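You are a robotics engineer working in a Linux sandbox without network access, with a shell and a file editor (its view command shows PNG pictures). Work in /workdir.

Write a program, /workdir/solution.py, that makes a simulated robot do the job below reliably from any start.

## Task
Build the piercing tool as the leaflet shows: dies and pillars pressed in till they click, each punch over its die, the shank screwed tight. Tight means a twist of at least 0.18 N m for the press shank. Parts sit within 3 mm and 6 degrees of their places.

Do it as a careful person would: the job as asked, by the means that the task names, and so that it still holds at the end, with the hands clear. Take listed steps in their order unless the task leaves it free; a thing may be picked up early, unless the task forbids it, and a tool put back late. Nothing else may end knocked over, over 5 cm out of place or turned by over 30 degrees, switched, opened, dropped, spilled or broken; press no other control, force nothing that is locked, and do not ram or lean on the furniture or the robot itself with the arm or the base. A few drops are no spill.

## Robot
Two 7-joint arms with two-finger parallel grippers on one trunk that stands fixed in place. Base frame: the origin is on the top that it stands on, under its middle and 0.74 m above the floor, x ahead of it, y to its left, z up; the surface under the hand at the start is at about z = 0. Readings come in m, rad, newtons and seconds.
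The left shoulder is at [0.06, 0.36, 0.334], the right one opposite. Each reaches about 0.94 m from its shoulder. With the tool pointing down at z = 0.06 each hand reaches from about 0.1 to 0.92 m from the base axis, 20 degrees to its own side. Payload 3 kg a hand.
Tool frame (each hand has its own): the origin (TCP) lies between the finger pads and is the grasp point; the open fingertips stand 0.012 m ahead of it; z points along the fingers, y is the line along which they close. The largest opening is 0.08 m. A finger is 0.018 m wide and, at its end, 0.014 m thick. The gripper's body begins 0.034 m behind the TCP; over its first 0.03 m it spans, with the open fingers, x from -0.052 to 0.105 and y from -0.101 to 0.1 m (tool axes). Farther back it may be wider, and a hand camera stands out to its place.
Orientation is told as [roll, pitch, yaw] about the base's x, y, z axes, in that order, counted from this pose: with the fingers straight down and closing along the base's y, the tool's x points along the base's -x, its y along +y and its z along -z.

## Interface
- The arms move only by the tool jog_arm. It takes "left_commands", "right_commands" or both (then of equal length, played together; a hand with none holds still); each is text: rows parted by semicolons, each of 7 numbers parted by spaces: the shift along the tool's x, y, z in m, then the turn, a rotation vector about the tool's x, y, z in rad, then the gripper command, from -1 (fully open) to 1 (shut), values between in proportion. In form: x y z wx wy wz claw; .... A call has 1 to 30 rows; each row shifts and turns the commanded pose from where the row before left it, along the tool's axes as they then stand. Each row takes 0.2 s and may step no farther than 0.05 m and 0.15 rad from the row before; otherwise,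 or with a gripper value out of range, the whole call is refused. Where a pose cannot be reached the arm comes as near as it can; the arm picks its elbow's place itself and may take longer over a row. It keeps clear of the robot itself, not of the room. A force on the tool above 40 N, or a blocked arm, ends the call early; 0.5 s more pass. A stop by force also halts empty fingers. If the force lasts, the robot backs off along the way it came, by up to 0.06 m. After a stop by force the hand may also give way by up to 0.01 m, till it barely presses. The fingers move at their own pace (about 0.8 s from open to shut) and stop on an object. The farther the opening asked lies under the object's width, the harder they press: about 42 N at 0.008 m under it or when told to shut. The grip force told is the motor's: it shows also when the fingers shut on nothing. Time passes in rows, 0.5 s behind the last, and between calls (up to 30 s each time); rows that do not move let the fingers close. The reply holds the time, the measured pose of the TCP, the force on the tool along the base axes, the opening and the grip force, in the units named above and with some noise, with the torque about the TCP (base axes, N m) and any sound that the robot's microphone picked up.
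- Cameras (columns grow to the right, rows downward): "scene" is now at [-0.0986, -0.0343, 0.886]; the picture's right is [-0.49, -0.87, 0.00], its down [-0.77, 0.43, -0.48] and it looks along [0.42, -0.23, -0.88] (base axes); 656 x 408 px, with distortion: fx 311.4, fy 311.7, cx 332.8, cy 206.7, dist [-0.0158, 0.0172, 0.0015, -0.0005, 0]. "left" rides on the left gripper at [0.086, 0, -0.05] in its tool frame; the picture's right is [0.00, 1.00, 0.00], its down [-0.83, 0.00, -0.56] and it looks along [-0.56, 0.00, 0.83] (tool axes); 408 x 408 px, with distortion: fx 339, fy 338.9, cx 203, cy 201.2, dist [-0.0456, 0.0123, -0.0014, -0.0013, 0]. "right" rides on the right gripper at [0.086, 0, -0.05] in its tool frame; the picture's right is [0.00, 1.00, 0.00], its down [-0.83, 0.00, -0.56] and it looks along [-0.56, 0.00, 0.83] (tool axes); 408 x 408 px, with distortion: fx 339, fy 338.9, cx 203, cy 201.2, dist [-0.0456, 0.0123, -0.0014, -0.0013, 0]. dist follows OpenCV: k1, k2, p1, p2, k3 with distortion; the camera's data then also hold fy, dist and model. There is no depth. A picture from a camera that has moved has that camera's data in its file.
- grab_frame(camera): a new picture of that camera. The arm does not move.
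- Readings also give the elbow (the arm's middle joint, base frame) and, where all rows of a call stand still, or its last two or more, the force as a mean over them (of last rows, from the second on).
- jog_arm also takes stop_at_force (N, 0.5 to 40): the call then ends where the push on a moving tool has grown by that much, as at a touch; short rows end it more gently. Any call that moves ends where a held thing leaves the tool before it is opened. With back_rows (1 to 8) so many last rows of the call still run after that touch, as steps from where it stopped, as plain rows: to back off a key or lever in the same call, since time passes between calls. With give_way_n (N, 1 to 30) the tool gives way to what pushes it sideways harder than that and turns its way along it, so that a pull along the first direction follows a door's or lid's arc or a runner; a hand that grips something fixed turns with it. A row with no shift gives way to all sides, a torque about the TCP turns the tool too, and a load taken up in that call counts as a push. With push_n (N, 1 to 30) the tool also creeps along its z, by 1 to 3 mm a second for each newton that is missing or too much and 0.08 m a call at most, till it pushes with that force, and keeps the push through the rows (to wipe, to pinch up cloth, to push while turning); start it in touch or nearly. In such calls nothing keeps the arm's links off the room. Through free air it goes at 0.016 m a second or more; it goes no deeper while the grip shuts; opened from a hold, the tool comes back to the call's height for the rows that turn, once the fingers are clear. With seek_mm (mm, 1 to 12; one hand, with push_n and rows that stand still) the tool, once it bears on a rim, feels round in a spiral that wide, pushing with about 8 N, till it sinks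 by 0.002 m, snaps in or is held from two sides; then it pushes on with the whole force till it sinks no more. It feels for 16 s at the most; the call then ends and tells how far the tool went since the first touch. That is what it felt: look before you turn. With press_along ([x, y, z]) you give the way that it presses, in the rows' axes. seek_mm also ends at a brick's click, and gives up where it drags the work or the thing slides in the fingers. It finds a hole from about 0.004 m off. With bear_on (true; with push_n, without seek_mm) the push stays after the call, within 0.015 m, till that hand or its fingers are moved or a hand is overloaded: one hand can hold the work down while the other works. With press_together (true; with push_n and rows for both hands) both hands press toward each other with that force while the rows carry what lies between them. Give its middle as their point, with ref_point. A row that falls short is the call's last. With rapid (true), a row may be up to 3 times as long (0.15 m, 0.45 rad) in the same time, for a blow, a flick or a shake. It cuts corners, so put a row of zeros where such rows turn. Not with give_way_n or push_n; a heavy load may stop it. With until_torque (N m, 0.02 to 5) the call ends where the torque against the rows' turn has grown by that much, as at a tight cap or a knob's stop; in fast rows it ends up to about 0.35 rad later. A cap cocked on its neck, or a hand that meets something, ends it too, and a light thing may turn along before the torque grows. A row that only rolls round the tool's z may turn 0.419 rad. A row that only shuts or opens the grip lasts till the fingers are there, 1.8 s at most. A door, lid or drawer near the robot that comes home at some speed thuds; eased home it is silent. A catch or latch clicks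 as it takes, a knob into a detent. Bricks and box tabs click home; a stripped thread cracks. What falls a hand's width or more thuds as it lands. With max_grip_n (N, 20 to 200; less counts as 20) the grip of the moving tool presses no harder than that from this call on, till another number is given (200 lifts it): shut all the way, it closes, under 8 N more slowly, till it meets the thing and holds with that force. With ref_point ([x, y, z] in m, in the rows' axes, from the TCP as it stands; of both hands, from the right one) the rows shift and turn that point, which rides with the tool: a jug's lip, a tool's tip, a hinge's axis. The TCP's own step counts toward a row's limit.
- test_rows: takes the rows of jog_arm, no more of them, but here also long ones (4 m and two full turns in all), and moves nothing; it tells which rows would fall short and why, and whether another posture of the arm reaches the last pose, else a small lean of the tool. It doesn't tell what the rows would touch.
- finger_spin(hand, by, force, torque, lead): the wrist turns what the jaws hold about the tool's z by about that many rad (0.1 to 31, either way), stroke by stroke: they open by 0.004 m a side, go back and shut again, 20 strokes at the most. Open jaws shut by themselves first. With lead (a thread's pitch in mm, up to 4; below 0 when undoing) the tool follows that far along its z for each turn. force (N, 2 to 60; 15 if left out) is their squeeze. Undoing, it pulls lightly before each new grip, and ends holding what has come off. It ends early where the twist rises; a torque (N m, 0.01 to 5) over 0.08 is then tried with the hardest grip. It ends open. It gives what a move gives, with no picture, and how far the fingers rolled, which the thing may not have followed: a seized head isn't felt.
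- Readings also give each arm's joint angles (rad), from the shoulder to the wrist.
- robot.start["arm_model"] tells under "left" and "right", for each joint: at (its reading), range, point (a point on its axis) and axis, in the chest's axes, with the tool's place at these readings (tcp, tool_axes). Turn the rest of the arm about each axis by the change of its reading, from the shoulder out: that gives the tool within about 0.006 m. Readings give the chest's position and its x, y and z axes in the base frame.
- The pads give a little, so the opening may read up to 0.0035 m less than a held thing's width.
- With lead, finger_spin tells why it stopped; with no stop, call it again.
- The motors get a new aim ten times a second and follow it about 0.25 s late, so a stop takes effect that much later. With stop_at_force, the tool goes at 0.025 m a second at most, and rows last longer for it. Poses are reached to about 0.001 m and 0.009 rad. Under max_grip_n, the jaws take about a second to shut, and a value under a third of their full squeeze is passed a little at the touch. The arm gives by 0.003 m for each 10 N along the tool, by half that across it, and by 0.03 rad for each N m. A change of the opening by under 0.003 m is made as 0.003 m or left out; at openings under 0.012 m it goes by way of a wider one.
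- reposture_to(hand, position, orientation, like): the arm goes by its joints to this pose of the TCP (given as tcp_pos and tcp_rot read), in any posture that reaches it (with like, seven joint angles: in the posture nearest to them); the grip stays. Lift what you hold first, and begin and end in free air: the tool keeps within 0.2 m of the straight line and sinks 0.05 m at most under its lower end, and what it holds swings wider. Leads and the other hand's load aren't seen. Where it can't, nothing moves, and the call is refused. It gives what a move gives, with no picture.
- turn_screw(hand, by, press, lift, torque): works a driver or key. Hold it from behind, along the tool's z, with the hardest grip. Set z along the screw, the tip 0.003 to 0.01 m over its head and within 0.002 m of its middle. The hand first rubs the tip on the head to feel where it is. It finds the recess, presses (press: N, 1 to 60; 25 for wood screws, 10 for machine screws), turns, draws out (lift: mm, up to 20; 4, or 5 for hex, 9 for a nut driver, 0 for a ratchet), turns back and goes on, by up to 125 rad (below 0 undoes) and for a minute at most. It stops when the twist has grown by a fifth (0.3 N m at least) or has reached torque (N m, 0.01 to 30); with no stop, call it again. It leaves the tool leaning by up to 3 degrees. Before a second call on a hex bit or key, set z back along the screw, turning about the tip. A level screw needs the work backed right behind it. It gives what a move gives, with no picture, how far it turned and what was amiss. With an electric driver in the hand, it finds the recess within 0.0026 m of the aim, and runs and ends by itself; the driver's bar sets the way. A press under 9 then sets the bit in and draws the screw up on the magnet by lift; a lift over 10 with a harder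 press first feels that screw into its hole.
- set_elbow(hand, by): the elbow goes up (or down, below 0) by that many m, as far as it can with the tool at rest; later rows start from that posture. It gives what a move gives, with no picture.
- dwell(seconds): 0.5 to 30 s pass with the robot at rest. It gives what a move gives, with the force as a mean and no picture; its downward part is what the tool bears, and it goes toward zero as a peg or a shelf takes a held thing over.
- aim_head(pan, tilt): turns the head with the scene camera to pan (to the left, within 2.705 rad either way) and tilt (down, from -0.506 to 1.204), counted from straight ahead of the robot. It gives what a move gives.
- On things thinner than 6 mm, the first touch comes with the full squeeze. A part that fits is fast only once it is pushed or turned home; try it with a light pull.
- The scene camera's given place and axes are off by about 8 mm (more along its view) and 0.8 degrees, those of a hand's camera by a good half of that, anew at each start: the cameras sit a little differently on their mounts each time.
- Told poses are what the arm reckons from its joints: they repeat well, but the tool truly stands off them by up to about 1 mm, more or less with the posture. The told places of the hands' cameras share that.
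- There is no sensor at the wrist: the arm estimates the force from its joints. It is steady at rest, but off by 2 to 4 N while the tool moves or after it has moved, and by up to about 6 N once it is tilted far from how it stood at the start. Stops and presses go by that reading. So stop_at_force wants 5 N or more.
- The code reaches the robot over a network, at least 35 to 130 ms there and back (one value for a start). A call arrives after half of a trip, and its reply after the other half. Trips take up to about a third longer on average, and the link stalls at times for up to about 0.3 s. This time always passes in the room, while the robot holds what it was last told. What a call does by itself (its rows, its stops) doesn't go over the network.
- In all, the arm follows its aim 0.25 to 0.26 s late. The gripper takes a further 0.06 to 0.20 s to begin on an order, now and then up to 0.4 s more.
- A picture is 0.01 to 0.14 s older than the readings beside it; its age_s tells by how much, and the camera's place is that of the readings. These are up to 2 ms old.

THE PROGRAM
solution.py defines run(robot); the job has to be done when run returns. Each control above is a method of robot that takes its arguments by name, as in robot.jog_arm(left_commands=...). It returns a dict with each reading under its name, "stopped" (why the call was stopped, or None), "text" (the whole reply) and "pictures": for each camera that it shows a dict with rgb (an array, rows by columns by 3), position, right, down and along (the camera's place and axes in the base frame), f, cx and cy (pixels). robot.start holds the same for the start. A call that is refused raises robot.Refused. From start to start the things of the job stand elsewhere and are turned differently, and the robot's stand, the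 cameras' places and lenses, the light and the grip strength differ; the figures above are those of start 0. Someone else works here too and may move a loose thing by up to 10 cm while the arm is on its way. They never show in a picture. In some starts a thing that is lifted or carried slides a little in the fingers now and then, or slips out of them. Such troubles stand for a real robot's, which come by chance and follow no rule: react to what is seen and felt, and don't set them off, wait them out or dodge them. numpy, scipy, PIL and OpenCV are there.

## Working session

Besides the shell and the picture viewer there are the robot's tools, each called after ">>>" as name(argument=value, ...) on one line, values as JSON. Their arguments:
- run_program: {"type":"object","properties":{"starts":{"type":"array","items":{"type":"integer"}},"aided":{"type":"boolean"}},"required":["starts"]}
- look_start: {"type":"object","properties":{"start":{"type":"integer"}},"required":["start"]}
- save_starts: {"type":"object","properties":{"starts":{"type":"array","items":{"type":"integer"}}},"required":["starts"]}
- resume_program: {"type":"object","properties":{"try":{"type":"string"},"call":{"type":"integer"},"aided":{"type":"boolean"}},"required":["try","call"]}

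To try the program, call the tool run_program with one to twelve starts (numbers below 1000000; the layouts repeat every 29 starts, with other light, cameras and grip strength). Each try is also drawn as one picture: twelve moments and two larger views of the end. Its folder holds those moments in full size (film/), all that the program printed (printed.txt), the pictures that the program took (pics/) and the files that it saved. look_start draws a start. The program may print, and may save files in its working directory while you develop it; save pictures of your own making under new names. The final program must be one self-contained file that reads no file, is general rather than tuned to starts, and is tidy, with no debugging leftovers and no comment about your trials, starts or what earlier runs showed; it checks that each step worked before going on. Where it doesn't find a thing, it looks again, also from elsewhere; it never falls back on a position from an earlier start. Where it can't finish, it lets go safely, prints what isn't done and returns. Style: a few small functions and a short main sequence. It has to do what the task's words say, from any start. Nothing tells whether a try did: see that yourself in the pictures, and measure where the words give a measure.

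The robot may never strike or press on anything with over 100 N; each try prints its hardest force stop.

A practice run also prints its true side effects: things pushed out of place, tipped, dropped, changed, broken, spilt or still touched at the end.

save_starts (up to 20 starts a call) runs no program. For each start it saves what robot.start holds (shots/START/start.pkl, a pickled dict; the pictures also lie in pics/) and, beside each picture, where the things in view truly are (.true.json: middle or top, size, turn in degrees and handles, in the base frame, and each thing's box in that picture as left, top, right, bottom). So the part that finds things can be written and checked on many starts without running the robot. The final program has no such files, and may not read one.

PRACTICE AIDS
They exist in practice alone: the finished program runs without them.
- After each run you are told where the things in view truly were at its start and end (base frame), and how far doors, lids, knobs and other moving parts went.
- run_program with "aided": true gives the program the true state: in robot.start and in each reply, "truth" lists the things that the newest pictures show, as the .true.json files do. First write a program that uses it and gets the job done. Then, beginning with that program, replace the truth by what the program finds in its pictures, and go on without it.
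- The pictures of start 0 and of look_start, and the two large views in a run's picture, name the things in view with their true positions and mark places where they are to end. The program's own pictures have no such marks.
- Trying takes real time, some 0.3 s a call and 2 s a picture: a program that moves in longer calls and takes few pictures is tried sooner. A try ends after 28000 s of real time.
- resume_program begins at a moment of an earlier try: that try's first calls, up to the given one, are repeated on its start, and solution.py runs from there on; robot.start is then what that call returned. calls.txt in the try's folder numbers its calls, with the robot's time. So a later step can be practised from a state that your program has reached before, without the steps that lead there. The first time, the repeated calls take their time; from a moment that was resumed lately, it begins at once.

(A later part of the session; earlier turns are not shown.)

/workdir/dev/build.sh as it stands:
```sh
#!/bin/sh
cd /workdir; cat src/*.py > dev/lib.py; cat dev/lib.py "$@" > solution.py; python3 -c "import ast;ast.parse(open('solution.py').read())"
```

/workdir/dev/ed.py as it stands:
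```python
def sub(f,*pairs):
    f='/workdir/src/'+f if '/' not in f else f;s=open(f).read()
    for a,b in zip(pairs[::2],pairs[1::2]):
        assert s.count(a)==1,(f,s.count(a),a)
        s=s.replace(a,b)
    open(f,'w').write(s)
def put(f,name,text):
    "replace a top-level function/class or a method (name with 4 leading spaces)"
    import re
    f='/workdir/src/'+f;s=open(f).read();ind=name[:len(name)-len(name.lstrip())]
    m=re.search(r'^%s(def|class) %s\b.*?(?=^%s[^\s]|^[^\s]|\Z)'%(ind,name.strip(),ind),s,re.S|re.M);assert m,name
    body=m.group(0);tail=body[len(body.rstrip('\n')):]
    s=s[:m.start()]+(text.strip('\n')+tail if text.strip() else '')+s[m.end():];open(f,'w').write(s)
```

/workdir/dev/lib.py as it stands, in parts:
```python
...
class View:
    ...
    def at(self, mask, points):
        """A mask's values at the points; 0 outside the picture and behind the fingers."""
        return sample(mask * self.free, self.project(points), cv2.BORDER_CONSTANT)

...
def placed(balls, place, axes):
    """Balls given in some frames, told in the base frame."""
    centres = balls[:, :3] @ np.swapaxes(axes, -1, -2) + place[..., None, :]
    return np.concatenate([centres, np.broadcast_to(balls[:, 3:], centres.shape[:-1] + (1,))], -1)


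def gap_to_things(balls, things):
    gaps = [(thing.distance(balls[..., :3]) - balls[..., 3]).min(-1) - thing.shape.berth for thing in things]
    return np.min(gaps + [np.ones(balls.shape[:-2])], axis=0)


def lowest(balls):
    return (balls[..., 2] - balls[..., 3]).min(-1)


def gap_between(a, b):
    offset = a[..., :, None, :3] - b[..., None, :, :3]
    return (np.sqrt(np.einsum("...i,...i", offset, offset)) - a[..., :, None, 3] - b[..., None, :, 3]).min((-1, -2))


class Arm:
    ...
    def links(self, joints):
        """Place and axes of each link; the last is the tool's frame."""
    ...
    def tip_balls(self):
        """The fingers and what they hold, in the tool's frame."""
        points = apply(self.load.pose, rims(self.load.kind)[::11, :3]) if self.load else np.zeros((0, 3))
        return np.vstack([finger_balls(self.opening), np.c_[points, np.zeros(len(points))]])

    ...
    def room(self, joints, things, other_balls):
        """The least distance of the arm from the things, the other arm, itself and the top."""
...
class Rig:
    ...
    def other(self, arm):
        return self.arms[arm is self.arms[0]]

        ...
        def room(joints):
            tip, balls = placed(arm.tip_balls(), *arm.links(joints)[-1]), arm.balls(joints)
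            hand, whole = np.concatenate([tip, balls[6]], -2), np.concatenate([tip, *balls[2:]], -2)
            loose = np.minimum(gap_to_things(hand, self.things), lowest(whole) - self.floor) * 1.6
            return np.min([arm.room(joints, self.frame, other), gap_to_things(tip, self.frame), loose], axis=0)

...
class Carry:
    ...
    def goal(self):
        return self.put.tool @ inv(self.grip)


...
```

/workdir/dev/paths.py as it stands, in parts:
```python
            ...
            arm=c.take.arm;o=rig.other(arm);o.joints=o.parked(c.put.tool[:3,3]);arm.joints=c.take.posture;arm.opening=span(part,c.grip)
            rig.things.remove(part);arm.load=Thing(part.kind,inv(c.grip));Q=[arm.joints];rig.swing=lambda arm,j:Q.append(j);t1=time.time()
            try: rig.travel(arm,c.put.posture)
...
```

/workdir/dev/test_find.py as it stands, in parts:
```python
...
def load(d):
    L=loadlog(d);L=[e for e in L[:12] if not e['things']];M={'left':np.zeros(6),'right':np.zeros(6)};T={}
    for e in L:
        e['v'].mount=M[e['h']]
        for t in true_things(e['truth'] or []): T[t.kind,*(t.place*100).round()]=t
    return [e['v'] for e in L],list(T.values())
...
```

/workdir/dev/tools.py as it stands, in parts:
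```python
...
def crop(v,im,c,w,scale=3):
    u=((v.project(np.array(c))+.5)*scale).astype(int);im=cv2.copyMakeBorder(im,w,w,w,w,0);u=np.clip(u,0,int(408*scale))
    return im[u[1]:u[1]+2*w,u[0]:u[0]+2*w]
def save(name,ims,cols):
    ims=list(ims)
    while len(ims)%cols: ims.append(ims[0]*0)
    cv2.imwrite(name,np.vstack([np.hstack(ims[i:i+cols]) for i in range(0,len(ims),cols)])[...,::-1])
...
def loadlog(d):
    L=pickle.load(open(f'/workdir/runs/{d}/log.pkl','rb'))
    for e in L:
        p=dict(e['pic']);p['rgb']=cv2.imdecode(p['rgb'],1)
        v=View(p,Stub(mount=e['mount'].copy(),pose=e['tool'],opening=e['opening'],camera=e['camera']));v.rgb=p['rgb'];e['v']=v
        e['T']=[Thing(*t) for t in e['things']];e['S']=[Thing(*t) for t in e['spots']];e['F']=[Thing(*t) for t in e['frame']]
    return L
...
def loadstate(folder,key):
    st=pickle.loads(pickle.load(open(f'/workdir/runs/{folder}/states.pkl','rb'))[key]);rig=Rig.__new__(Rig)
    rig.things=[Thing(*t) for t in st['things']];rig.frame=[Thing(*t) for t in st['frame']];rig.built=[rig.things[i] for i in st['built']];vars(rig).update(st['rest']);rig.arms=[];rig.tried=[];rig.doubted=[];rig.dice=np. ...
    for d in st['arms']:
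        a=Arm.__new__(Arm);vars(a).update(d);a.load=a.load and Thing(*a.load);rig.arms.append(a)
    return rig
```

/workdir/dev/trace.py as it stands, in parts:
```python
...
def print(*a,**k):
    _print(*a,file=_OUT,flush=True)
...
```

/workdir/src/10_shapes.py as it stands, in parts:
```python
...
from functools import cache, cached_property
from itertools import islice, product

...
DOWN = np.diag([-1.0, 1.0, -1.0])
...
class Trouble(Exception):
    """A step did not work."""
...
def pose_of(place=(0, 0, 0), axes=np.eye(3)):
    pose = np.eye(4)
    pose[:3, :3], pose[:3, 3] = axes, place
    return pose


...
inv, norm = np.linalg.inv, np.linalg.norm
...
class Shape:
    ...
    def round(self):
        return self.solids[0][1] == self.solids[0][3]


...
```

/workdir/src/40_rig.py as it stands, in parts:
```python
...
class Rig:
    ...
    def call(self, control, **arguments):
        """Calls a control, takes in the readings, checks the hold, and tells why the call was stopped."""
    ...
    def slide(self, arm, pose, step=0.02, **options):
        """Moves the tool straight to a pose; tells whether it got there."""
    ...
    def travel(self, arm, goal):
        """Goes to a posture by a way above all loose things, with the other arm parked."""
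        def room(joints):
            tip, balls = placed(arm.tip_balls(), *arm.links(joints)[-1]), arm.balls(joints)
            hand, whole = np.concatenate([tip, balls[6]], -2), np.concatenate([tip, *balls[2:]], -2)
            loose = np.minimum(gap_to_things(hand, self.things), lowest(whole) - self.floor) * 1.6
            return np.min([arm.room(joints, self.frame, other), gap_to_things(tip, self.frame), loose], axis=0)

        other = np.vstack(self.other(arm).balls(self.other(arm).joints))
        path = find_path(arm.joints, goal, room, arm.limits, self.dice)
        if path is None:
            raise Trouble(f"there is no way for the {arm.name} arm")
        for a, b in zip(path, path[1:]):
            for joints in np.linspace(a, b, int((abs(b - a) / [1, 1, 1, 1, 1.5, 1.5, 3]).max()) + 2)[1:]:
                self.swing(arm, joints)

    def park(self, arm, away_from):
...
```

>>> run_program(starts=[25,47,28], aided=true)

```text
start 25: the program ran to its end; ended at 1823 s after 770 calls; force stops 1, the hardest at 40 N; side effects: none; picture: runs/032_start25/film.png
truly, at the start (base frame, m): die shoe middle [0.244, -0.389, 0.01], turned -151.0 degrees; stripper collar middle [0.402, -0.427, 0.006], turned 116.0 degrees; blue die spring middle [0.23, -0.274, 0.014], turned -145.0 degrees; stripper collar middle [0.302, -0.542, 0.006], turned 68.0 degrees; blue die spring middle [0.56, -0.269, 0.014], turned -39.0 degrees; large piercing punch middle [0.429, -0.259, 0.031], turned 131.0 degrees; small piercing punch middle [0.35, -0.111, 0.031], turned 92.0 degrees; black stripper plate middle [0.37, -0.312, 0.005], turned -52.0 degrees; orange punch plate middle [0.575, -0.414, 0.018], turned -17.0 degrees; guide pillar middle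 [0.037, -0.103, 0.052], turned -8.0 degrees; guide pillar middle [0.088, -0.11, 0.052], turned -8.0 degrees; large die button middle [0.263, 0.075, 0.01], turned 76.0 degrees; small die button middle [0.184, 0.111, 0.01], turned -93.0 degrees; press shank middle [0.318, -0.177, 0.018], turned -4.0 degrees; piercing tool leaflet middle [0.605, -0.079, 0.133], turned -44.0 degrees; reducer leaflet middle [0.605, 0.323, 0.133], turned 135.0 degrees
truly, at the end (base frame, m): die shoe middle [0.243, -0.389, 0.01], turned -151.0 degrees; large piercing punch middle [0.256, -0.381, 0.065], turned 88.0 degrees; small piercing punch middle [0.228, -0.397, 0.065], turned 176.0 degrees; black stripper plate middle [0.242, -0.389, 0.037], turned -151.0 degrees; orange punch plate middle [0.242, -0.389, 0.088], turned -151.0 degrees; guide pillar middle [0.197, -0.414, 0.051], turned 15.0 degrees; guide pillar middle [0.288, -0.364, 0.051], turned 85.0 degrees; press shank middle [0.242, -0.389, 0.114], turned -130.0 degrees

start 47: the program ran to its end; ended at 1509 s after 620 calls; force stops 1, the hardest at 40 N; side effects: none; picture: runs/032_start47/film.png
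truly, at the start (base frame, m): die shoe middle [0.418, 0.199, 0.01], turned -47.0 degrees; stripper collar middle [0.251, 0.023, 0.006], turned -107.0 degrees; blue die spring middle [0.24, 0.089, 0.014], turned 118.0 degrees; stripper collar middle [0.299, 0.353, 0.006], turned 154.0 degrees; blue die spring middle [0.147, 0.012, 0.014], turned -77.0 degrees; large piercing punch middle [0.575, 0.295, 0.031], turned -149.0 degrees; small piercing punch middle [0.152, 0.168, 0.031], turned -102.0 degrees; black stripper plate middle [0.194, 0.41, 0.005], turned 117.0 degrees; orange punch plate middle [-0.006, 0.192, 0.018], turned 114.0 degrees; guide pillar middle [0.568, 0.404, 0.052], turned -131.0 degrees; guide pillar middle [0.534, 0.364, 0.052], turned -131.0 degrees; large die button middle [0.527, 0.255, 0.01], turned 46.0 degrees; small die button middle [0.502, 0.537, 0.01], turned -163.0 degrees; press shank middle [0.313, 0.437, 0.018], turned -72.0 degrees; piercing tool leaflet middle [0.622, 0.088, 0.133], turned -136.0 degrees; pillar and punch holder middle [0.517, 0.345, 0.012], turned -131.0 degrees
truly, at the end (base frame, m): die shoe middle [0.419, 0.198, 0.01], turned -46.0 degrees; blue die spring middle [0.383, 0.237, 0.056], turned 102.0 degrees; blue die spring middle [0.455, 0.161, 0.056], turned 53.0 degrees; large piercing punch middle [0.408, 0.21, 0.065], turned 149.0 degrees; small piercing punch middle [0.43, 0.187, 0.065], turned -87.0 degrees; black stripper plate middle [0.419, 0.198, 0.037], turned -47.0 degrees; orange punch plate middle [0.419, 0.198, 0.088], turned -46.0 degrees; guide pillar middle [0.454, 0.161, 0.051], turned -61.0 degrees; guide pillar middle [0.383, 0.236, 0.051], turned 74.0 degrees; press shank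 middle [0.419, 0.198, 0.114], turned 116.0 degrees

start 28: the program ran to its end; ended at 1811 s after 678 calls; force stops 0; side effects: none; picture: runs/032_start28/film.png
truly, at the start (base frame, m): die shoe middle [0.261, 0.446, 0.01], turned 164.0 degrees; stripper collar middle [0.385, 0.181, 0.006], turned -13.0 degrees; blue die spring middle [0.351, 0.098, 0.014], turned 47.0 degrees; stripper collar middle [0.431, 0.124, 0.006], turned 16.0 degrees; blue die spring middle [0.355, 0.255, 0.014], turned 15.0 degrees; large piercing punch middle [0.369, 0.318, 0.031], turned 38.0 degrees; small piercing punch middle [0.333, 0.016, 0.031], turned -62.0 degrees; black stripper plate middle [0.145, 0.024, 0.005], turned -145.0 degrees; orange punch plate middle [0.538, 0.268, 0.018], turned 58.0 degrees; guide pillar middle [0.56, 0.43, 0.052], turned -137.0 degrees; guide pillar middle [0.522, 0.395, 0.052], turned -137.0 degrees; large die button middle [0.234, 0.188, 0.01], turned 21.0 degrees; small die button middle [0.401, 0.401, 0.01], turned -158.0 degrees; press shank middle [0.395, 0.528, 0.018], turned 24.0 degrees; pillar and punch holder middle [0.503, 0.377, 0.012], turned -137.0 degrees; piercing tool leaflet middle [0.522, -0.047, 0.133], turned -136.0 degrees
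truly, at the end (base frame, m): die shoe middle [0.261, 0.446, 0.01], turned 164.0 degrees; large piercing punch middle [0.276, 0.441, 0.065], turned 97.0 degrees; black stripper plate middle [0.261, 0.446, 0.037], turned 164.0 degrees; orange punch plate middle [0.261, 0.446, 0.088], turned 165.0 degrees; guide pillar middle [0.211, 0.46, 0.051], turned -137.0 degrees; guide pillar middle [0.311, 0.431, 0.051], turned -152.0 degrees; press shank middle [0.261, 0.446, 0.114], turned 139.0 degrees
```

```bash
cd /workdir; cat > dev/sum.sh <<'E'
#!/bin/sh
# short account of the runs with this prefix
cd /workdir/runs; for d in $1*; do echo "--- $d"; grep -E "^!!|DROP|>> (sea|ins|dra|fol|set|pla|scr)|end cpu|leant|blocked|thud|crack|Error" $d/trace.txt | grep -v refused | sed -e 's/  */ /g' -e "s/\[[^]]*\] F \[[^]]*\]//" | cut -c1-110 | uniq | head -${2:-40} | tr '\n' ';'; echo; done
E
sh dev/sum.sh 032; for s in 25 47 28; do grep " fin " runs/032_start$s/trace.txt | sed -e 's/  */ /g' -e 's/ F \[[^]]*\]//' -e 's/ foot \[[^]]*\]//' | awk 'NR==1||NR==2||NR==10||NR==15||NR>=20' | cut -c1-230; done
```

```text
--- 032_start25
!! #87 the large die slipped out; >> search #88;!! #176 the left arm did not get through;!! #182 the left arm did not get through;!! #258 there is no way for the left arm; >> set_down #258;!! #258 there is no way for the left arm; >> set_down #258; >> set_down #412;!! #500 the left arm did not get through; >> set_down #501;end cpu375;
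--- 032_start28
!! #307 there is no way for the left arm; >> set_down #324;!! #518 the small punch slipped out; >> search #518;!! #561 the shank is not where it was; >> search #562;end cpu273;
--- 032_start47
 >> plan_clearing #50; >> drag #50; >> search #60; >> set_down #313;!! #425 there is no way for the right arm; >> set_down #537;end cpu229;
 #680 fin l t1528 [ 243.1 -389.2 121.4] w38.7 sl0.49 {'fingers rolled': 1.204, 'strokes': 2, 'q': [0.82, 1.24, 1.0, 1.05, -0.99, 1.29, -2.67]}
 #682 fin l t1539 [ 242.8 -389.1 121.2] w38.7 sl0.48 {'fingers rolled': 1.204, 'strokes': 2, 'q': [0.81, 1.25, 1.02, 1.06, -1.01, 1.29, -2.67]}
 #698 fin l t1631 [ 242.9 -389.5 121.4] w39.0 sl0.49 {'fingers rolled': 1.204, 'strokes': 2, 'q': [0.81, 1.24, 1.0, 1.05, -0.99, 1.28, -2.68]}
 #708 fin l t1688 [ 243.5 -389.4 122.2] w38.4 sl0.49 {'fingers rolled': 1.204, 'strokes': 2, 'q': [0.81, 1.24, 1.0, 1.06, -0.99, 1.28, -2.68]}
 #718 fin l t1746 [ 242.7 -389.5 120.9] w38.7 sl0.48 {'fingers rolled': 1.204, 'strokes': 2, 'q': [0.8, 1.25, 1.02, 1.06, -1.02, 1.28, -2.67]}
 #720 fin l t1757 [ 242.3 -389.7 122.4] w38.7 sl0.45 {'fingers rolled': 1.204, 'strokes': 2, 'q': [0.8, 1.27, 1.06, 1.04, -1.04, 1.31, -2.66]}
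 #722 fin l t1773 [ 244.5 -389. 122.8] w39.6 sl0.52 {'stopped': 'the twist at the wrist rose to the torque asked for', 'fingers rolled': 0.035, 'strokes': 2, 'q': [0.83, 1.21, 0.95, 1.07, -0.94, 1.26, -1.69]}
 #724 fin l t1787 [ 242.8 -389. 121.9] w38.7 sl0.51 {'stopped': 'the twist at the wrist rose to the torque asked for', 'fingers rolled': 0.14, 'strokes': 2, 'q': [0.82, 1.22, 0.96, 1.06, -0.96, 1.26, -1.7]}
 #565 fin r t1161 [418.8 198.7 122.3] w38.7 sl0.49 {'fingers rolled': 1.204, 'strokes': 2, 'q': [1.17, 0.62, -0.19, 1.76, 0.17, 0.78, 1.58]}
 #567 fin r t1177 [418.3 198.5 123.2] w38.7 sl0.48 {'fingers rolled': 1.204, 'strokes': 2, 'q': [1.18, 0.62, -0.19, 1.76, 0.15, 0.78, 1.59]}
 #583 fin r t1298 [418.4 199. 122.4] w39.0 sl0.48 {'fingers rolled': 1.204, 'strokes': 2, 'q': [1.16, 0.62, -0.18, 1.76, 0.15, 0.78, 1.59]}
 #593 fin r t1374 [418.2 199.2 122.2] w39.0 sl0.49 {'fingers rolled': 1.204, 'strokes': 2, 'q': [1.17, 0.62, -0.19, 1.75, 0.15, 0.79, 1.59]}
 #603 fin r t1450 [418.4 199.1 122.5] w39.6 sl0.49 {'fingers rolled': 1.204, 'strokes': 2, 'q': [1.16, 0.62, -0.18, 1.76, 0.16, 0.78, 1.59]}
 #605 fin r t1473 [418.2 199.7 122.6] w39.3 sl0.36 {'stopped': 'the twist at the wrist rose to the torque asked for', 'fingers rolled': 0.855, 'strokes': 3, 'q': [1.18, 0.62, -0.2, 1.76, 0.17, 0.78, 1.72]}
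 #607 fin r t1487 [418.6 199.3 122.3] w38.7 sl0.51 {'stopped': 'the twist at the wrist rose to the torque asked for', 'fingers rolled': 0.035, 'strokes': 2, 'q': [1.15, 0.62, -0.16, 1.76, 0.14, 0.78, 1.57]}
 #587 fin l t1269 [260.5 445.6 123.4] w39.1 sl0.11 {'fingers rolled': 1.204, 'strokes': 2, 'q': [1.17, 0.26, -1.76, 2.8, -2.56, -0.46, -2.89]}
 #589 fin l t1293 [260.6 445.9 123.2] w39.1 sl0.10 {'fingers rolled': 1.204, 'strokes': 2, 'q': [1.14, 0.27, -1.74, 2.8, -2.54, -0.47, -2.92]}
 #605 fin l t1482 [260.7 446.5 122.9] w39.7 sl0.11 {'fingers rolled': 1.204, 'strokes': 2, 'q': [1.14, 0.26, -1.74, 2.8, -2.55, -0.47, -2.9]}
 #615 fin l t1601 [260.2 447.1 122.5] w38.7 sl0.11 {'fingers rolled': 1.204, 'strokes': 2, 'q': [1.13, 0.25, -1.74, 2.8, -2.56, -0.46, -2.91]}
 #625 fin l t1720 [261. 445.8 122.9] w38.7 sl0.11 {'fingers rolled': 1.204, 'strokes': 2, 'q': [1.13, 0.26, -1.74, 2.8, -2.54, -0.47, -2.92]}
 #627 fin l t1744 [260.5 446.7 122.4] w39.1 sl0.12 {'fingers rolled': 1.204, 'strokes': 2, 'q': [1.13, 0.24, -1.74, 2.79, -2.57, -0.46, -2.89]}
 #629 fin l t1767 [260.3 445.5 123.5] w38.4 sl0.14 {'stopped': 'the twist at the wrist rose to the torque asked for', 'fingers rolled': 0.436, 'strokes': 2, 'q': [1.2, 0.19, -1.77, 2.78, -2.68, -0.44, -3.11]}
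 #631 fin l t1788 [261.2 446.3 123.5] w38.4 sl0.10 {'stopped': 'the twist at the wrist rose to the torque asked for', 'fingers rolled': 0.035, 'strokes': 2, 'q': [1.15, 0.29, -1.77, 2.81, -2.48, -0.48, -2.92]}
```

```bash
cd /workdir; cat > tmp/noway.py <<'E'
import sys; sys.path[:0]=['/workdir/dev']
from tools import *
for run,key in zip(sys.argv[1::2],sys.argv[2::2]):
    rig=loadstate(run,key);name,goal=rig.dbg_goal;arm=rig.arms[name=='right'];o=rig.other(arm);other=np.vstack(o.balls(o.joints))
    print(run,key,name,arm.joints.round(2),goal.round(2),o.joints.round(2),arm.load and arm.load.kind)
    for q in np.linspace(arm.joints,goal,7):
        tip,balls=placed(arm.tip_balls(),*arm.links(q)[-1]),arm.balls(q);hand,whole=np.concatenate([tip,balls[6]],-2),np.concatenate([tip,*balls[2:]],-2)
        print('  ',(arm.links(q)[-1][0]*1e3).round(),'room %.0f tip %.0f things %.0f floor %.0f'%tuple(1e3*np.array([arm.room(q,rig.frame,other),gap_to_things(tip,rig.frame),gap_to_things(hand,rig.things),lowest(whole)-rig.floor])),[(t.kind,round(float(gap_to_things(whole,[t]))*1e3)) for t in rig.frame if gap_to_things(whole,[t])<.05],round(float(gap_between(np.vstack(balls[2:]),other))*1e3))
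E
python3 tmp/noway.py 032_start25 T258 032_start25 T176 032_start25 T500 032_start28 T307 032_start47 T425; awk '/#170 /{f=1} /#186 /{exit} f' runs/032_start25/trace.txt | sed -e 's/  */ /g' -e 's/ F \[[^]]*\]//' | cut -c1-190
```

```text
032_start25 T258 left [ 0.52  0.51  1.29  2.12 -0.65  1.46 -3.21] [-1.57 -0.1  -0.    1.7  -0.    1.54 -0.  ] [-1.49 -0.1   0.01  1.7   0.    1.55  0.  ] pillar
   [  38. -103.  209.] room 36 tip 58 things 98 floor 22 [('mast', 36)] 75
   [289. -57. 218.] room 110 tip 133 things 92 floor 32 [] 132
   [487. 114. 247.] room -2 tip -45 things 255 floor 70 [('leaflet', -11), ('far side', -45)] 437
   [571. 365. 295.] room 20 tip -42 things 536 floor 128 [('far side', -42)] 567
   [512. 626. 360.] room 106 tip 25 things 748 floor 195 [('far side', 25)] 600
   [324. 820. 437.] room 239 tip 252 things 935 floor 265 [] 583
   [ 60. 885. 521.] room 264 tip 457 things 1000 floor 341 [] 561
032_start25 T176 left [ 0.77  1.52  1.45  0.98 -1.36  1.51 -1.39] [ 1.25  0.98  0.16  1.06 -0.15  1.11 -1.73] [-2.56 -0.1  -0.14  1.7  -0.01  1.54  0.01] None
   [ 213. -390.  111.] room 5 tip 42 things 77 floor -1 [('arm base', 16)] 27
   [ 170. -384.   86.] room -40 tip 0 things 54 floor -26 [('arm base', -32)] -18
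   [ 150. -377.   68.] room -59 tip -20 things 36 floor -45 [('arm base', -56)] -37
   [ 149. -373.   61.] room -60 tip -21 things 30 floor -52 [('arm base', -60)] -38
   [ 165. -375.   68.] room -53 tip -5 things 35 floor -45 [('arm base', -45)] -31
   [ 193. -384.   94.] room -34 tip 23 things 61 floor -19 [('arm base', -15)] -12
   [ 229. -397.  140.] room -2 tip 60 things 101 floor 28 [('arm base', 40)] 20
032_start25 T500 left [ 0.81  1.57  1.57  0.89 -1.36  1.52 -1.16] [ 1.26  1.02  0.15  0.97  0.13  1.15 -1.61] [-2.58 -0.1  -0.11  1.7  -0.01  1.55  0.01] spring
   [ 200. -407.  134.] room 12 tip 26 things 11 floor 9 [('arm base', 26)] 34
   [ 146. -401.  109.] room -34 tip -26 things 32 floor -16 [('arm base', -26)] -12
   [ 117. -392.   88.] room -56 tip -55 things 22 floor -38 [('arm base', -55)] -34
   [ 112. -387.   76.] room -56 tip -61 things 14 floor -49 [('arm base', -61), ('flange', 39)] -34
   [ 126. -389.   80.] room -46 tip -47 things 23 floor -45 [('arm base', -47)] -20
   [ 156. -399.  103.] room -18 tip -17 things 21 floor -22 [('arm base', -17)] 4
   [ 197. -414.  148.] room 14 tip 26 things 26 floor 24 [('arm base', 26)] 36
032_start28 T307 left [ 0.43 -1.42 -1.24  2.91 -1.13  1.56 -2.17] [-0.8   1.31  1.42  2.84 -1.33  0.85 -0.65] [-2.08 -0.11 -0.13  1.71 -0.01  1.54  0.01] None
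   [275. 522. 198.] room 61 tip 163 things 105 floor 86 [] 666
   [264. 593. 254.] room 87 tip 224 things 180 floor 128 [] 623
   [292. 591. 251.] room 122 tip 237 things 152 floor 111 [] 574
   [306. 538. 151.] room 139 tip 177 things 37 floor -7 [] 543
   [252. 415.  22.] room 52 tip 76 things -4 floor -125 [] 531
   [164. 216.  -7.] room 13 tip 38 things 31 floor -135 [('arm base', 13)] 409
   [144.  24. 139.] room 78 tip 46 things 117 floor 26 [('mast foot', 46)] 290
032_start47 T425 right [ 0.63  0.38  0.38  2.01 -0.31  0.72  0.97] [ 0.42  1.15  1.44  2.09 -1.25  1.26  0.97] [-1.16 -0.1  -0.03  1.7  -0.    1.54  0.  ] None
   [405. 150. 183.] room 122 tip 151 things 85 floor 70 [] 174
   [317. 160. 121.] room 101 tip 180 things 80 floor 7 [] 123
   [231. 163.  84.] room 27 tip 116 things 51 floor -31 [('arm base', 46)] 49
   [152. 164.  70.] room -14 tip 74 things 1 floor -45 [('arm base', 9)] 8
   [ 84. 168.  79.] room -8 tip 63 things 38 floor -35 [('arm base', 24)] 14
   [ 31. 178. 108.] room 21 tip 69 things 61 floor -5 [('mast', 36), ('arm base', 26)] 43
   [ -5. 193. 155.] room 20 tip 65 things 108 floor 43 [('mast', 20)] 67
 #170 jog l t328 [ 229.2 -396.3 36.6] w25.8 sl0.37 
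 #171 jog l t330 [ 228.6 -396.5 56.8] w25.8 sl0.41 
 #172 jog l t332 [ 229.1 -397. 145.5] w25.8 sl0.47 
 >> press #172
 #173 jog l t334 [ 229. -397. 145.2] w0.0 sl0.47 
!! #173 reposture_to was refused: it found no way there; nothing moved
!! #173 reposture_to was refused: it found no way there; nothing moved
 #174 jog l t336 [ 223. -393.4 127.8] w0.0 sl0.48 
!! #174 reposture_to was refused: it found no way there; nothing moved
!! #174 reposture_to was refused: it found no way there; nothing moved
 #175 jog l t338 [ 223.5 -392.5 124.5] w0.0 sl0.46 
!! #175 reposture_to was refused: it found no way there; nothing moved
!! #175 reposture_to was refused: it found no way there; nothing moved
 #176 jog l t341 [ 212.6 -389.5 110.5] w0.0 sl0.20 
!! #176 the left arm did not get through
small die: the left arm did not get through
 #177 jog l t343 [ 212.4 -388.7 134.8] w0.0 sl0.16 
 >> press #177
 #178 rep l t346 [ 280.3 -389.1 161.6] w0.0 sl0.22 
 #179 rep l t348 [ 283.9 -383.8 138.1] w0.0 sl0.41 
 #180 rep l t350 [ 406.3 -379.6 246.9] w0.0 sl0.39 
!! #180 reposture_to was refused: it found no way there; nothing moved
 #181 jog l t357 [ 279.3 -392. 170.4] w0.0 sl0.52 
 #182 jog l t361 [ 232.9 -396.3 142.5] w0.0 sl0.28 
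!! #182 the left arm did not get through
small die: the left arm did not get through
 >> press #182
 #183 rep l t365 [ 276.2 -394.3 158.1] w0.0 sl0.33 
 #184 rep l t367 [ 293.5 -385.2 154.1] w0.0 sl0.41 
 #185 rep l t371 [ 313.5 -353.1 150.9] w0.0 sl0.66 
```

```bash
cd /workdir/dev && python3 - <<'E'
from ed import *
put('40_rig.py','    swing','''
    def swing(self, arm, before, joints, splits=3):
        """Goes on to a nearby posture by the joints or, where the robot finds that too tight, in straight bits."""
        place, axes = arm.links(joints)[-1]
        try:
            reached = not self.call("reposture_to", hand=arm.name, position=place.tolist(), like=joints.tolist(),
                                    orientation=Rotation.from_matrix(axes @ DOWN).as_euler("xyz").tolist())
            arm.aim = pose_of(place, axes) if reached else arm.pose
        except Refusal:
            if splits and abs(joints - before).max() > 0.25:
                self.swing(arm, before, (before + joints) / 2, splits - 1)
                return self.swing(arm, (before + joints) / 2, joints, splits - 1)
            reached = self.slide(arm, pose_of(place, axes), 0.005, stop_at_force=15)
        if not reached:
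            raise Trouble(f"the {arm.name} arm did not get through")
''')
sub('40_rig.py','''        for a, b in zip(path, path[1:]):
            for joints in np.linspace(a, b, int((abs(b - a) / [1, 1, 1, 1, 1.5, 1.5, 3]).max()) + 2)[1:]:
                self.swing(arm, joints)
''','''        for a, b in pairwise(path):
            for leg in pairwise(np.linspace(a, b, int((abs(b - a) / [1, 1, 1, 1, 1.5, 1.5, 3]).max()) + 2)):
                self.swing(arm, *leg)
''')
sub('10_shapes.py','from itertools import islice, product','from itertools import islice, pairwise, product')
E
python3 --version; sed -n '/^def find_path/,$p' ../src/30_arm.py; cd ..; sh dev/build.sh dev/trace.py
cat > dev/hardpaths.py <<'E'
from tools import *
cases=[('031_start47','T476'),('032_start25','T258'),('032_start28','T307'),('032_start47','T425')]
for run,key in cases:
  out=[]
  for seed in range(int(sys.argv[1]),int(sys.argv[2])):
    rig=loadstate(run,key);name,goal=rig.dbg_goal;arm=rig.arms[name=='right'];Q=[arm.joints];rig.swing=lambda a,b,j:Q.append(j);rig.dice=np.random.default_rng(seed);t=time.time()
    try: rig.travel(arm,goal);out.append('n%d len%.1f %.0fs'%(len(Q),norm(np.diff(Q,axis=0),axis=1).sum(),time.time()-t))
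    except Trouble as e: out.append('FAIL %.0fs'%(time.time()-t))
  print(run,key,out,flush=True)
E
sed -i 's/rig.swing=lambda arm,j:/rig.swing=lambda arm,b,j:/' dev/paths.py; cd dev; python3 hardpaths.py 0 3 > /tmp/h1 & python3 hardpaths.py 3 6; wait; cat /tmp/h1
```

```text
Python 3.13.15
def find_path(start, goal, room, limits, dice):
    """Joint waypoints between which room() is ample, but for near the ends; None if there is no way."""
    def spare(joints):
        return room(joints) - np.minimum(0.035, (at_ends + 0.04 * cdist(joints, nodes[:2])).min(1))

    def free(a, b):
        return spare(np.linspace(a, b, int(abs(a - b).max() / 0.03) + 2)).min() >= 0

    def scatter(joints, spread):
        return np.clip(joints + dice.normal(0, spread, (200, 7)), limits[:, 0] + 0.03, limits[:, 1] - 0.03)

    nodes, legs = np.array([start, goal]), {}
    ends, at_ends = nodes, room(nodes) - 0.006
    for spread in (0, 0.04, 0.08, 0.15, 0.3, 0.3, 0.5, 0.5, 0.8, 0.8, 1.2):
        extra = start + dice.uniform(-0.2, 1.2, (200, 1)).clip(0, 1) * (goal - start)
        extra[:, 1:6] += dice.uniform(0, min(2 * spread, 1), (200, 1)) * (TUCKED - extra[:, 1:6])
        if spread:
            ends = [near[room(near).argmax()] for near in (scatter(end, 0.05) for end in ends)]  # ways out of nooks
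            extra = scatter(extra, spread)
            nodes = np.vstack([nodes, ends, extra[spare(extra) > 0.003][:40]])
        cramp = np.maximum(1 - room(nodes) / 0.035, 0)
        cost = cdist(nodes, nodes) ** 1.3 * (1 + 3 * (cramp + cramp[:, None])) + 0.5
        for _ in range(80):
            for a, b in (leg for leg in legs if not legs[leg]):
                cost[a, b] = cost[b, a] = np.inf
            before, route = dijkstra(cost, indices=1, return_predecessors=True)[1], [0]
            while before[route[-1]] >= 0:
                route.append(before[route[-1]])
            if route[-1] != 1:
                break
            legs.update({(a, b): free(nodes[a], nodes[b]) for a, b in zip(route, route[1:]) if (a, b) not in legs})
            if all(legs[leg] for leg in zip(route, route[1:])):
                return tighten(nodes[route], free)
    return None


def tighten(path, free):
    """Draws the inner waypoints towards the straight way, as far as the legs stay free."""
    for share, i, joints in product((0.5, 0.4, 0.3), range(1, len(path) - 1), (np.ones(7), *np.eye(7))):
        line = np.linspace(path[i - 1], path[i + 1], 12)
        trial = path[i] + share * joints * (line[norm(line - path[i], axis=1).argmin()] - path[i])
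        if abs(trial - path[i]).max() > 0.03 and free(path[i - 1], trial) and free(trial, path[i + 1]):
            path[i] = trial
    return path


031_start47 T476 ['n8 len4.9 5s', 'n8 len5.0 8s', 'n7 len4.9 8s']
032_start25 T258 ['FAIL 16s', 'FAIL 18s', 'FAIL 17s']
032_start28 T307 ['FAIL 14s', 'FAIL 15s', 'FAIL 14s']
032_start47 T425 ['n4 len2.4 7s', 'FAIL 10s', 'n4 len2.3 7s']
031_start47 T476 ['n8 len5.1 10s', 'n7 len5.0 4s', 'n8 len4.9 5s']
032_start25 T258 ['FAIL 17s', 'FAIL 17s', 'n5 len4.6 9s']
032_start28 T307 ['FAIL 16s', 'FAIL 15s', 'FAIL 16s']
032_start47 T425 ['FAIL 11s', 'n4 len2.4 6s', 'FAIL 10s']
```

```bash
cd /workdir/dev && python3 - <<'E'
from ed import *
sub('30_arm.py','''        cost = cdist(nodes, nodes) ** 1.3 * (1 + 3 * (cramp + cramp[:, None])) + 0.5
''','''        cost = cdist(nodes, nodes) ** (1.3 + 3 * spread) * (1 + 3 * (cramp + cramp[:, None])) + 0.5
''')
E
sh build.sh dev/trace.py; python3 hardpaths.py 0 3 > /tmp/h1 & python3 hardpaths.py 3 6; wait; cat /tmp/h1
```

```text
031_start47 T476 ['n7 len4.9 3s', 'n8 len5.0 5s', 'n8 len5.0 5s']
032_start25 T258 ['n9 len4.9 6s', 'n10 len4.6 6s', 'n8 len4.4 4s']
032_start28 T307 ['n9 len5.2 7s', 'n9 len5.4 4s', 'n9 len5.1 4s']
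032_start47 T425 ['n5 len2.3 4s', 'n5 len2.4 4s', 'n5 len2.3 5s']
031_start47 T476 ['n8 len5.5 8s', 'n7 len5.1 3s', 'n7 len4.9 3s']
032_start25 T258 ['n7 len4.5 5s', 'n7 len4.6 6s', 'n7 len4.6 6s']
032_start28 T307 ['n9 len5.4 5s', 'n8 len5.3 5s', 'n8 len5.3 7s']
032_start47 T425 ['n5 len2.4 5s', 'n5 len2.1 4s', 'n5 len2.3 4s']
```

```bash
cd /workdir/dev; (python3 paths.py 11 25 7 > /tmp/pa1.txt & python3 paths.py 28 33 19 > /tmp/pa2.txt; wait); cat /tmp/pa1.txt /tmp/pa2.txt; cd ..; sh dev/build.sh dev/trace.py dev/exp_inject.py
```

```text
11 ['pillar r h130 a162', 'stripper r h169 a191', 'shank r h179 a248'] 53s path 4.6s
25 ['small die l h313 a48', 'pillar l h158 a158'] 133s path 8.1s
7 [] 33s path 1.9s
40 height [130. 147. 159. 179. 213.] aside [ 16.  27.  61. 119. 186.] low 119.0
28 ['stripper l h161 a135', 'spring l h166 a194', 'small punch l h148 a150'] 90s path 6.2s
33 ['shank l h230 a85'] 83s path 5.7s
19 ['X', 'punch plate l h270 a122'] 47s path 1.1s
38 height [131. 139. 154. 169. 223.] aside [  9.  21.  58. 124. 149.] low 120.0
```

>>> run_program(starts=[14,20], aided=true)

```text
start 14: the program ran to its end; ended at 805 s after 388 calls; force stops 0; side effects: none; picture: runs/033_start14/film.png
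truly, at the start (base frame, m): die shoe middle [0.352, 0.358, 0.01], turned -114.0 degrees; stripper collar middle [0.23, 0.227, 0.006], turned 138.0 degrees; blue die spring middle [0.152, 0.2, 0.014], turned 15.0 degrees; stripper collar middle [0.137, 0.003, 0.006], turned -88.0 degrees; blue die spring middle [0.504, 0.199, 0.014], turned 14.0 degrees; large piercing punch middle [0.685, 0.336, 0.031], turned -24.0 degrees; small piercing punch middle [0.471, 0.457, 0.031], turned 20.0 degrees; black stripper plate middle [0.356, 0.147, 0.005], turned 101.0 degrees; orange punch plate middle [0.238, 0.033, 0.018], turned -42.0 degrees; guide pillar middle [0.587, 0.385, 0.052], turned -134.0 degrees; guide pillar middle [0.551, 0.348, 0.052], turned -134.0 degrees; large die button middle [0.403, 0.247, 0.01], turned -130.0 degrees; small die button middle [0.633, 0.482, 0.01], turned 138.0 degrees; press shank middle [0.32, 0.497, 0.018], turned -115.0 degrees; piercing tool leaflet middle [0.556, 0.021, 0.133], turned -136.0 degrees; pillar and punch holder middle [0.533, 0.329, 0.012], turned -134.0 degrees
truly, at the end (base frame, m): die shoe middle [0.352, 0.358, 0.01], turned -114.0 degrees; stripper collar middle [0.23, 0.227, 0.006], turned 138.0 degrees; blue die spring middle [0.152, 0.2, 0.014], turned 15.0 degrees; stripper collar middle [0.137, 0.003, 0.006], turned -88.0 degrees; blue die spring middle [0.504, 0.199, 0.014], turned 14.0 degrees; large piercing punch middle [0.685, 0.336, 0.031], turned -24.0 degrees; small piercing punch middle [0.471, 0.457, 0.031], turned 20.0 degrees; black stripper plate middle [0.356, 0.147, 0.005], turned 101.0 degrees; orange punch plate middle [0.238, 0.033, 0.018], turned -42.0 degrees; guide pillar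 middle [0.587, 0.385, 0.052], turned -134.0 degrees; guide pillar middle [0.551, 0.348, 0.052], turned -134.0 degrees; large die button middle [0.372, 0.337, 0.03], turned 139.0 degrees; small die button middle [0.633, 0.482, 0.01], turned 138.0 degrees; press shank middle [0.32, 0.497, 0.018], turned -115.0 degrees

start 20: the program ran to its end; ended at 582 s after 315 calls; force stops 0; side effects: none; picture: runs/033_start20/film.png
truly, at the start (base frame, m): die shoe middle [0.298, -0.31, 0.01], turned -159.0 degrees; stripper collar middle [0.566, -0.277, 0.006], turned 153.0 degrees; blue die spring middle [0.358, -0.139, 0.014], turned -153.0 degrees; stripper collar middle [0.546, -0.546, 0.006], turned 77.0 degrees; blue die spring middle [0.422, -0.347, 0.014], turned -64.0 degrees; large piercing punch middle [0.179, -0.292, 0.031], turned -54.0 degrees; small piercing punch middle [0.403, -0.398, 0.031], turned -164.0 degrees; black stripper plate middle [0.702, -0.332, 0.005], turned -44.0 degrees; orange punch plate middle [0.502, -0.395, 0.018], turned -138.0 degrees; guide pillar middle [0.124, -0.062, 0.052], turned -20.0 degrees; guide pillar middle [0.172, -0.08, 0.052], turned -20.0 degrees; large die button middle [0.434, -0.251, 0.01], turned -62.0 degrees; small die button middle [0.298, -0.016, 0.01], turned 56.0 degrees; press shank middle [0.127, -0.201, 0.018], turned 15.0 degrees; piercing tool leaflet middle [0.557, -0.027, 0.133], turned -42.0 degrees; reducer leaflet middle [0.605, 0.323, 0.133], turned 135.0 degrees
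truly, at the end (base frame, m): die shoe middle [0.298, -0.31, 0.01], turned -159.0 degrees; stripper collar middle [0.566, -0.277, 0.006], turned 153.0 degrees; blue die spring middle [0.358, -0.139, 0.014], turned -153.0 degrees; stripper collar middle [0.546, -0.546, 0.006], turned 77.0 degrees; blue die spring middle [0.408, -0.272, 0.014], turned -64.0 degrees; large piercing punch middle [0.179, -0.292, 0.031], turned -54.0 degrees; small piercing punch middle [0.403, -0.398, 0.031], turned -164.0 degrees; black stripper plate middle [0.702, -0.332, 0.005], turned -44.0 degrees; orange punch plate middle [0.502, -0.395, 0.018], turned -138.0 degrees; guide pillar middle [0.124, -0.062, 0.052], turned -20.0 degrees; guide pillar middle [0.179, -0.1, 0.071], turned -27.0 degrees; large die button middle [0.313, -0.304, 0.019], turned -146.0 degrees; small die button middle [0.283, -0.315, 0.019], turned -136.0 degrees; press shank middle [0.127, -0.201, 0.018], turned 15.0 degrees
```

```bash
cd /workdir; sh dev/sum.sh 033 14; cat > tmp/e8.py <<'E'
import sys; sys.path[:0]=['/workdir/dev']
from tools import *
ims=[]
for run,c,name in (('033_start14',(.372,.337,.03),'large die button'),('033_start20',(.179,-.1,.05),'guide pillar')):
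    L=loadlog(run);n=0
    for i,e in enumerate(L):
        t=[t for t in e['truth'] if t['name']==name and norm(np.array(t['centre'])-c)<.03 and (t['tilt']>5 or 'die' in name)]
        v=e['v']
        if t and not e['load'] and norm(v.eye-c)<.45 and v.at(1,np.array([c]))[0]>.5 and n<4:
            n+=1;print(run,i,t[0]['centre'],t[0]['tilt'],t[0]['yaw']);ims.append(crop(v,cv2.resize(v.rgb,None,fx=3,fy=3,interpolation=cv2.INTER_CUBIC),c,170))
save('tmp/a.png',ims,4)
E
python3 tmp/e8.py
```

```text
--- 033_start14
DROP large die [0.379 0.315 0.133] way [-0.005 0.014 0. ]; #85 jog r t163  w80.0 sl0.37 {'heard': 'thud'};!! #86 the large die slipped out; >> search #90;!! #148 the large die is nowhere to be seen; >> search #153;!! #212 the large die is nowhere to be seen;!! #217 given up;!! #221 given up;!! #225 given up;!! #229 given up;!! #233 given up;!! #237 given up;!! #241 given up;
--- 033_start20
DROP large die [ 0.435 -0.25 0.125] way [-0.008 -0.004 0. ]; #88 jog l t177  w80.0 sl1.07 {'heard': 'thud'};!! #89 the large die slipped out; >> search #89;DROP small die [ 0.297 -0.016 0.122] way [-0. -0.01 0. ]; #140 jog l t265  w79.6 sl0.27 {'heard': 'thud'};!! #141 the small die slipped out; >> search #141;DROP pillar [ 0.172 -0.08 0.125] way [ 0.012 -0.014 0. ]; #194 jog l t356  w79.6 sl0.78 {'heard': 'thud'};!! #195 the pillar slipped out; >> search #195;!! #250 the pillar is nowhere to be seen; >> search #250;
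033_start14 20 [0.372, 0.337, 0.03] 0 139.0
033_start14 21 [0.372, 0.337, 0.03] 0 139.0
033_start14 23 [0.372, 0.337, 0.03] 0 139.0
033_start14 36 [0.372, 0.337, 0.03] 0 139.0
```

View /workdir/tmp/a.png

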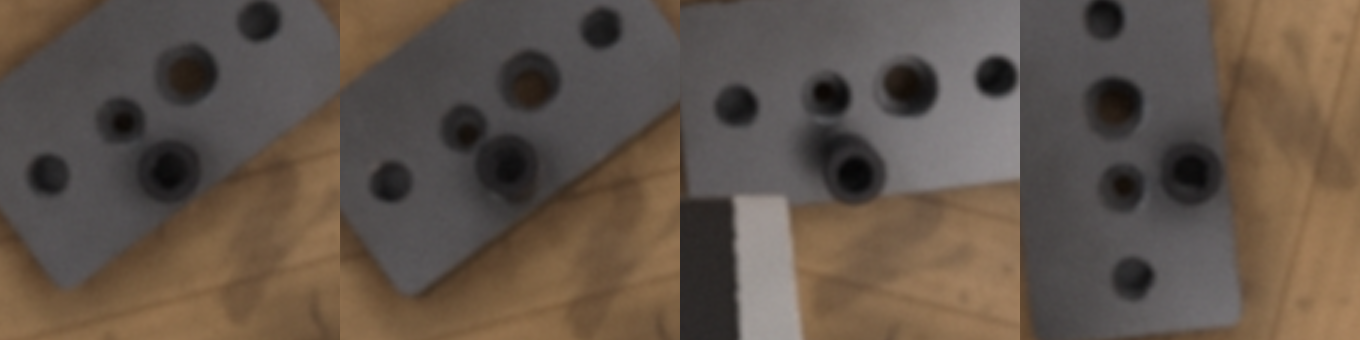

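```bash
cd /workdir; cat > tmp/e8.py <<'E'
import sys; sys.path[:0]=['/workdir/dev']
from tools import *
ims=[]
for run,c,name in (('033_start20',(.179,-.1,.05),'guide pillar'),):
    L=loadlog(run);n=0
    for i,e in enumerate(L):
        t=[t for t in e['truth'] if t['name']==name and norm(np.array(t['centre'])-c)<.05]
        v=e['v']
        if t and e['call']>195 and norm(v.eye-c)<.55 and v.at(1,np.array([c]))[0]>.5 and n<4:
            n+=1;print(run,i,t[0]);ims.append(crop(v,cv2.resize(v.rgb,None,fx=3,fy=3,interpolation=cv2.INTER_CUBIC),c,170))
save('tmp/a.png',ims,4)
E
python3 tmp/e8.py
```

```text
033_start20 34 {'name': 'guide pillar', 'centre': [0.179, -0.1, 0.071], 'size': [0.016, 0.016, 0.094], 'yaw': -27.0, 'tilt': 0, 'foot_top_z': [0.024, 0.118]}
033_start20 35 {'name': 'guide pillar', 'centre': [0.179, -0.1, 0.071], 'size': [0.016, 0.016, 0.094], 'yaw': -27.0, 'tilt': 0, 'foot_top_z': [0.024, 0.118]}
033_start20 36 {'name': 'guide pillar', 'centre': [0.179, -0.1, 0.071], 'size': [0.016, 0.016, 0.094], 'yaw': -27.0, 'tilt': 0, 'foot_top_z': [0.024, 0.118]}
033_start20 43 {'name': 'guide pillar', 'centre': [0.179, -0.1, 0.071], 'size': [0.016, 0.016, 0.094], 'yaw': -27.0, 'tilt': 0, 'foot_top_z': [0.024, 0.118]}
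```

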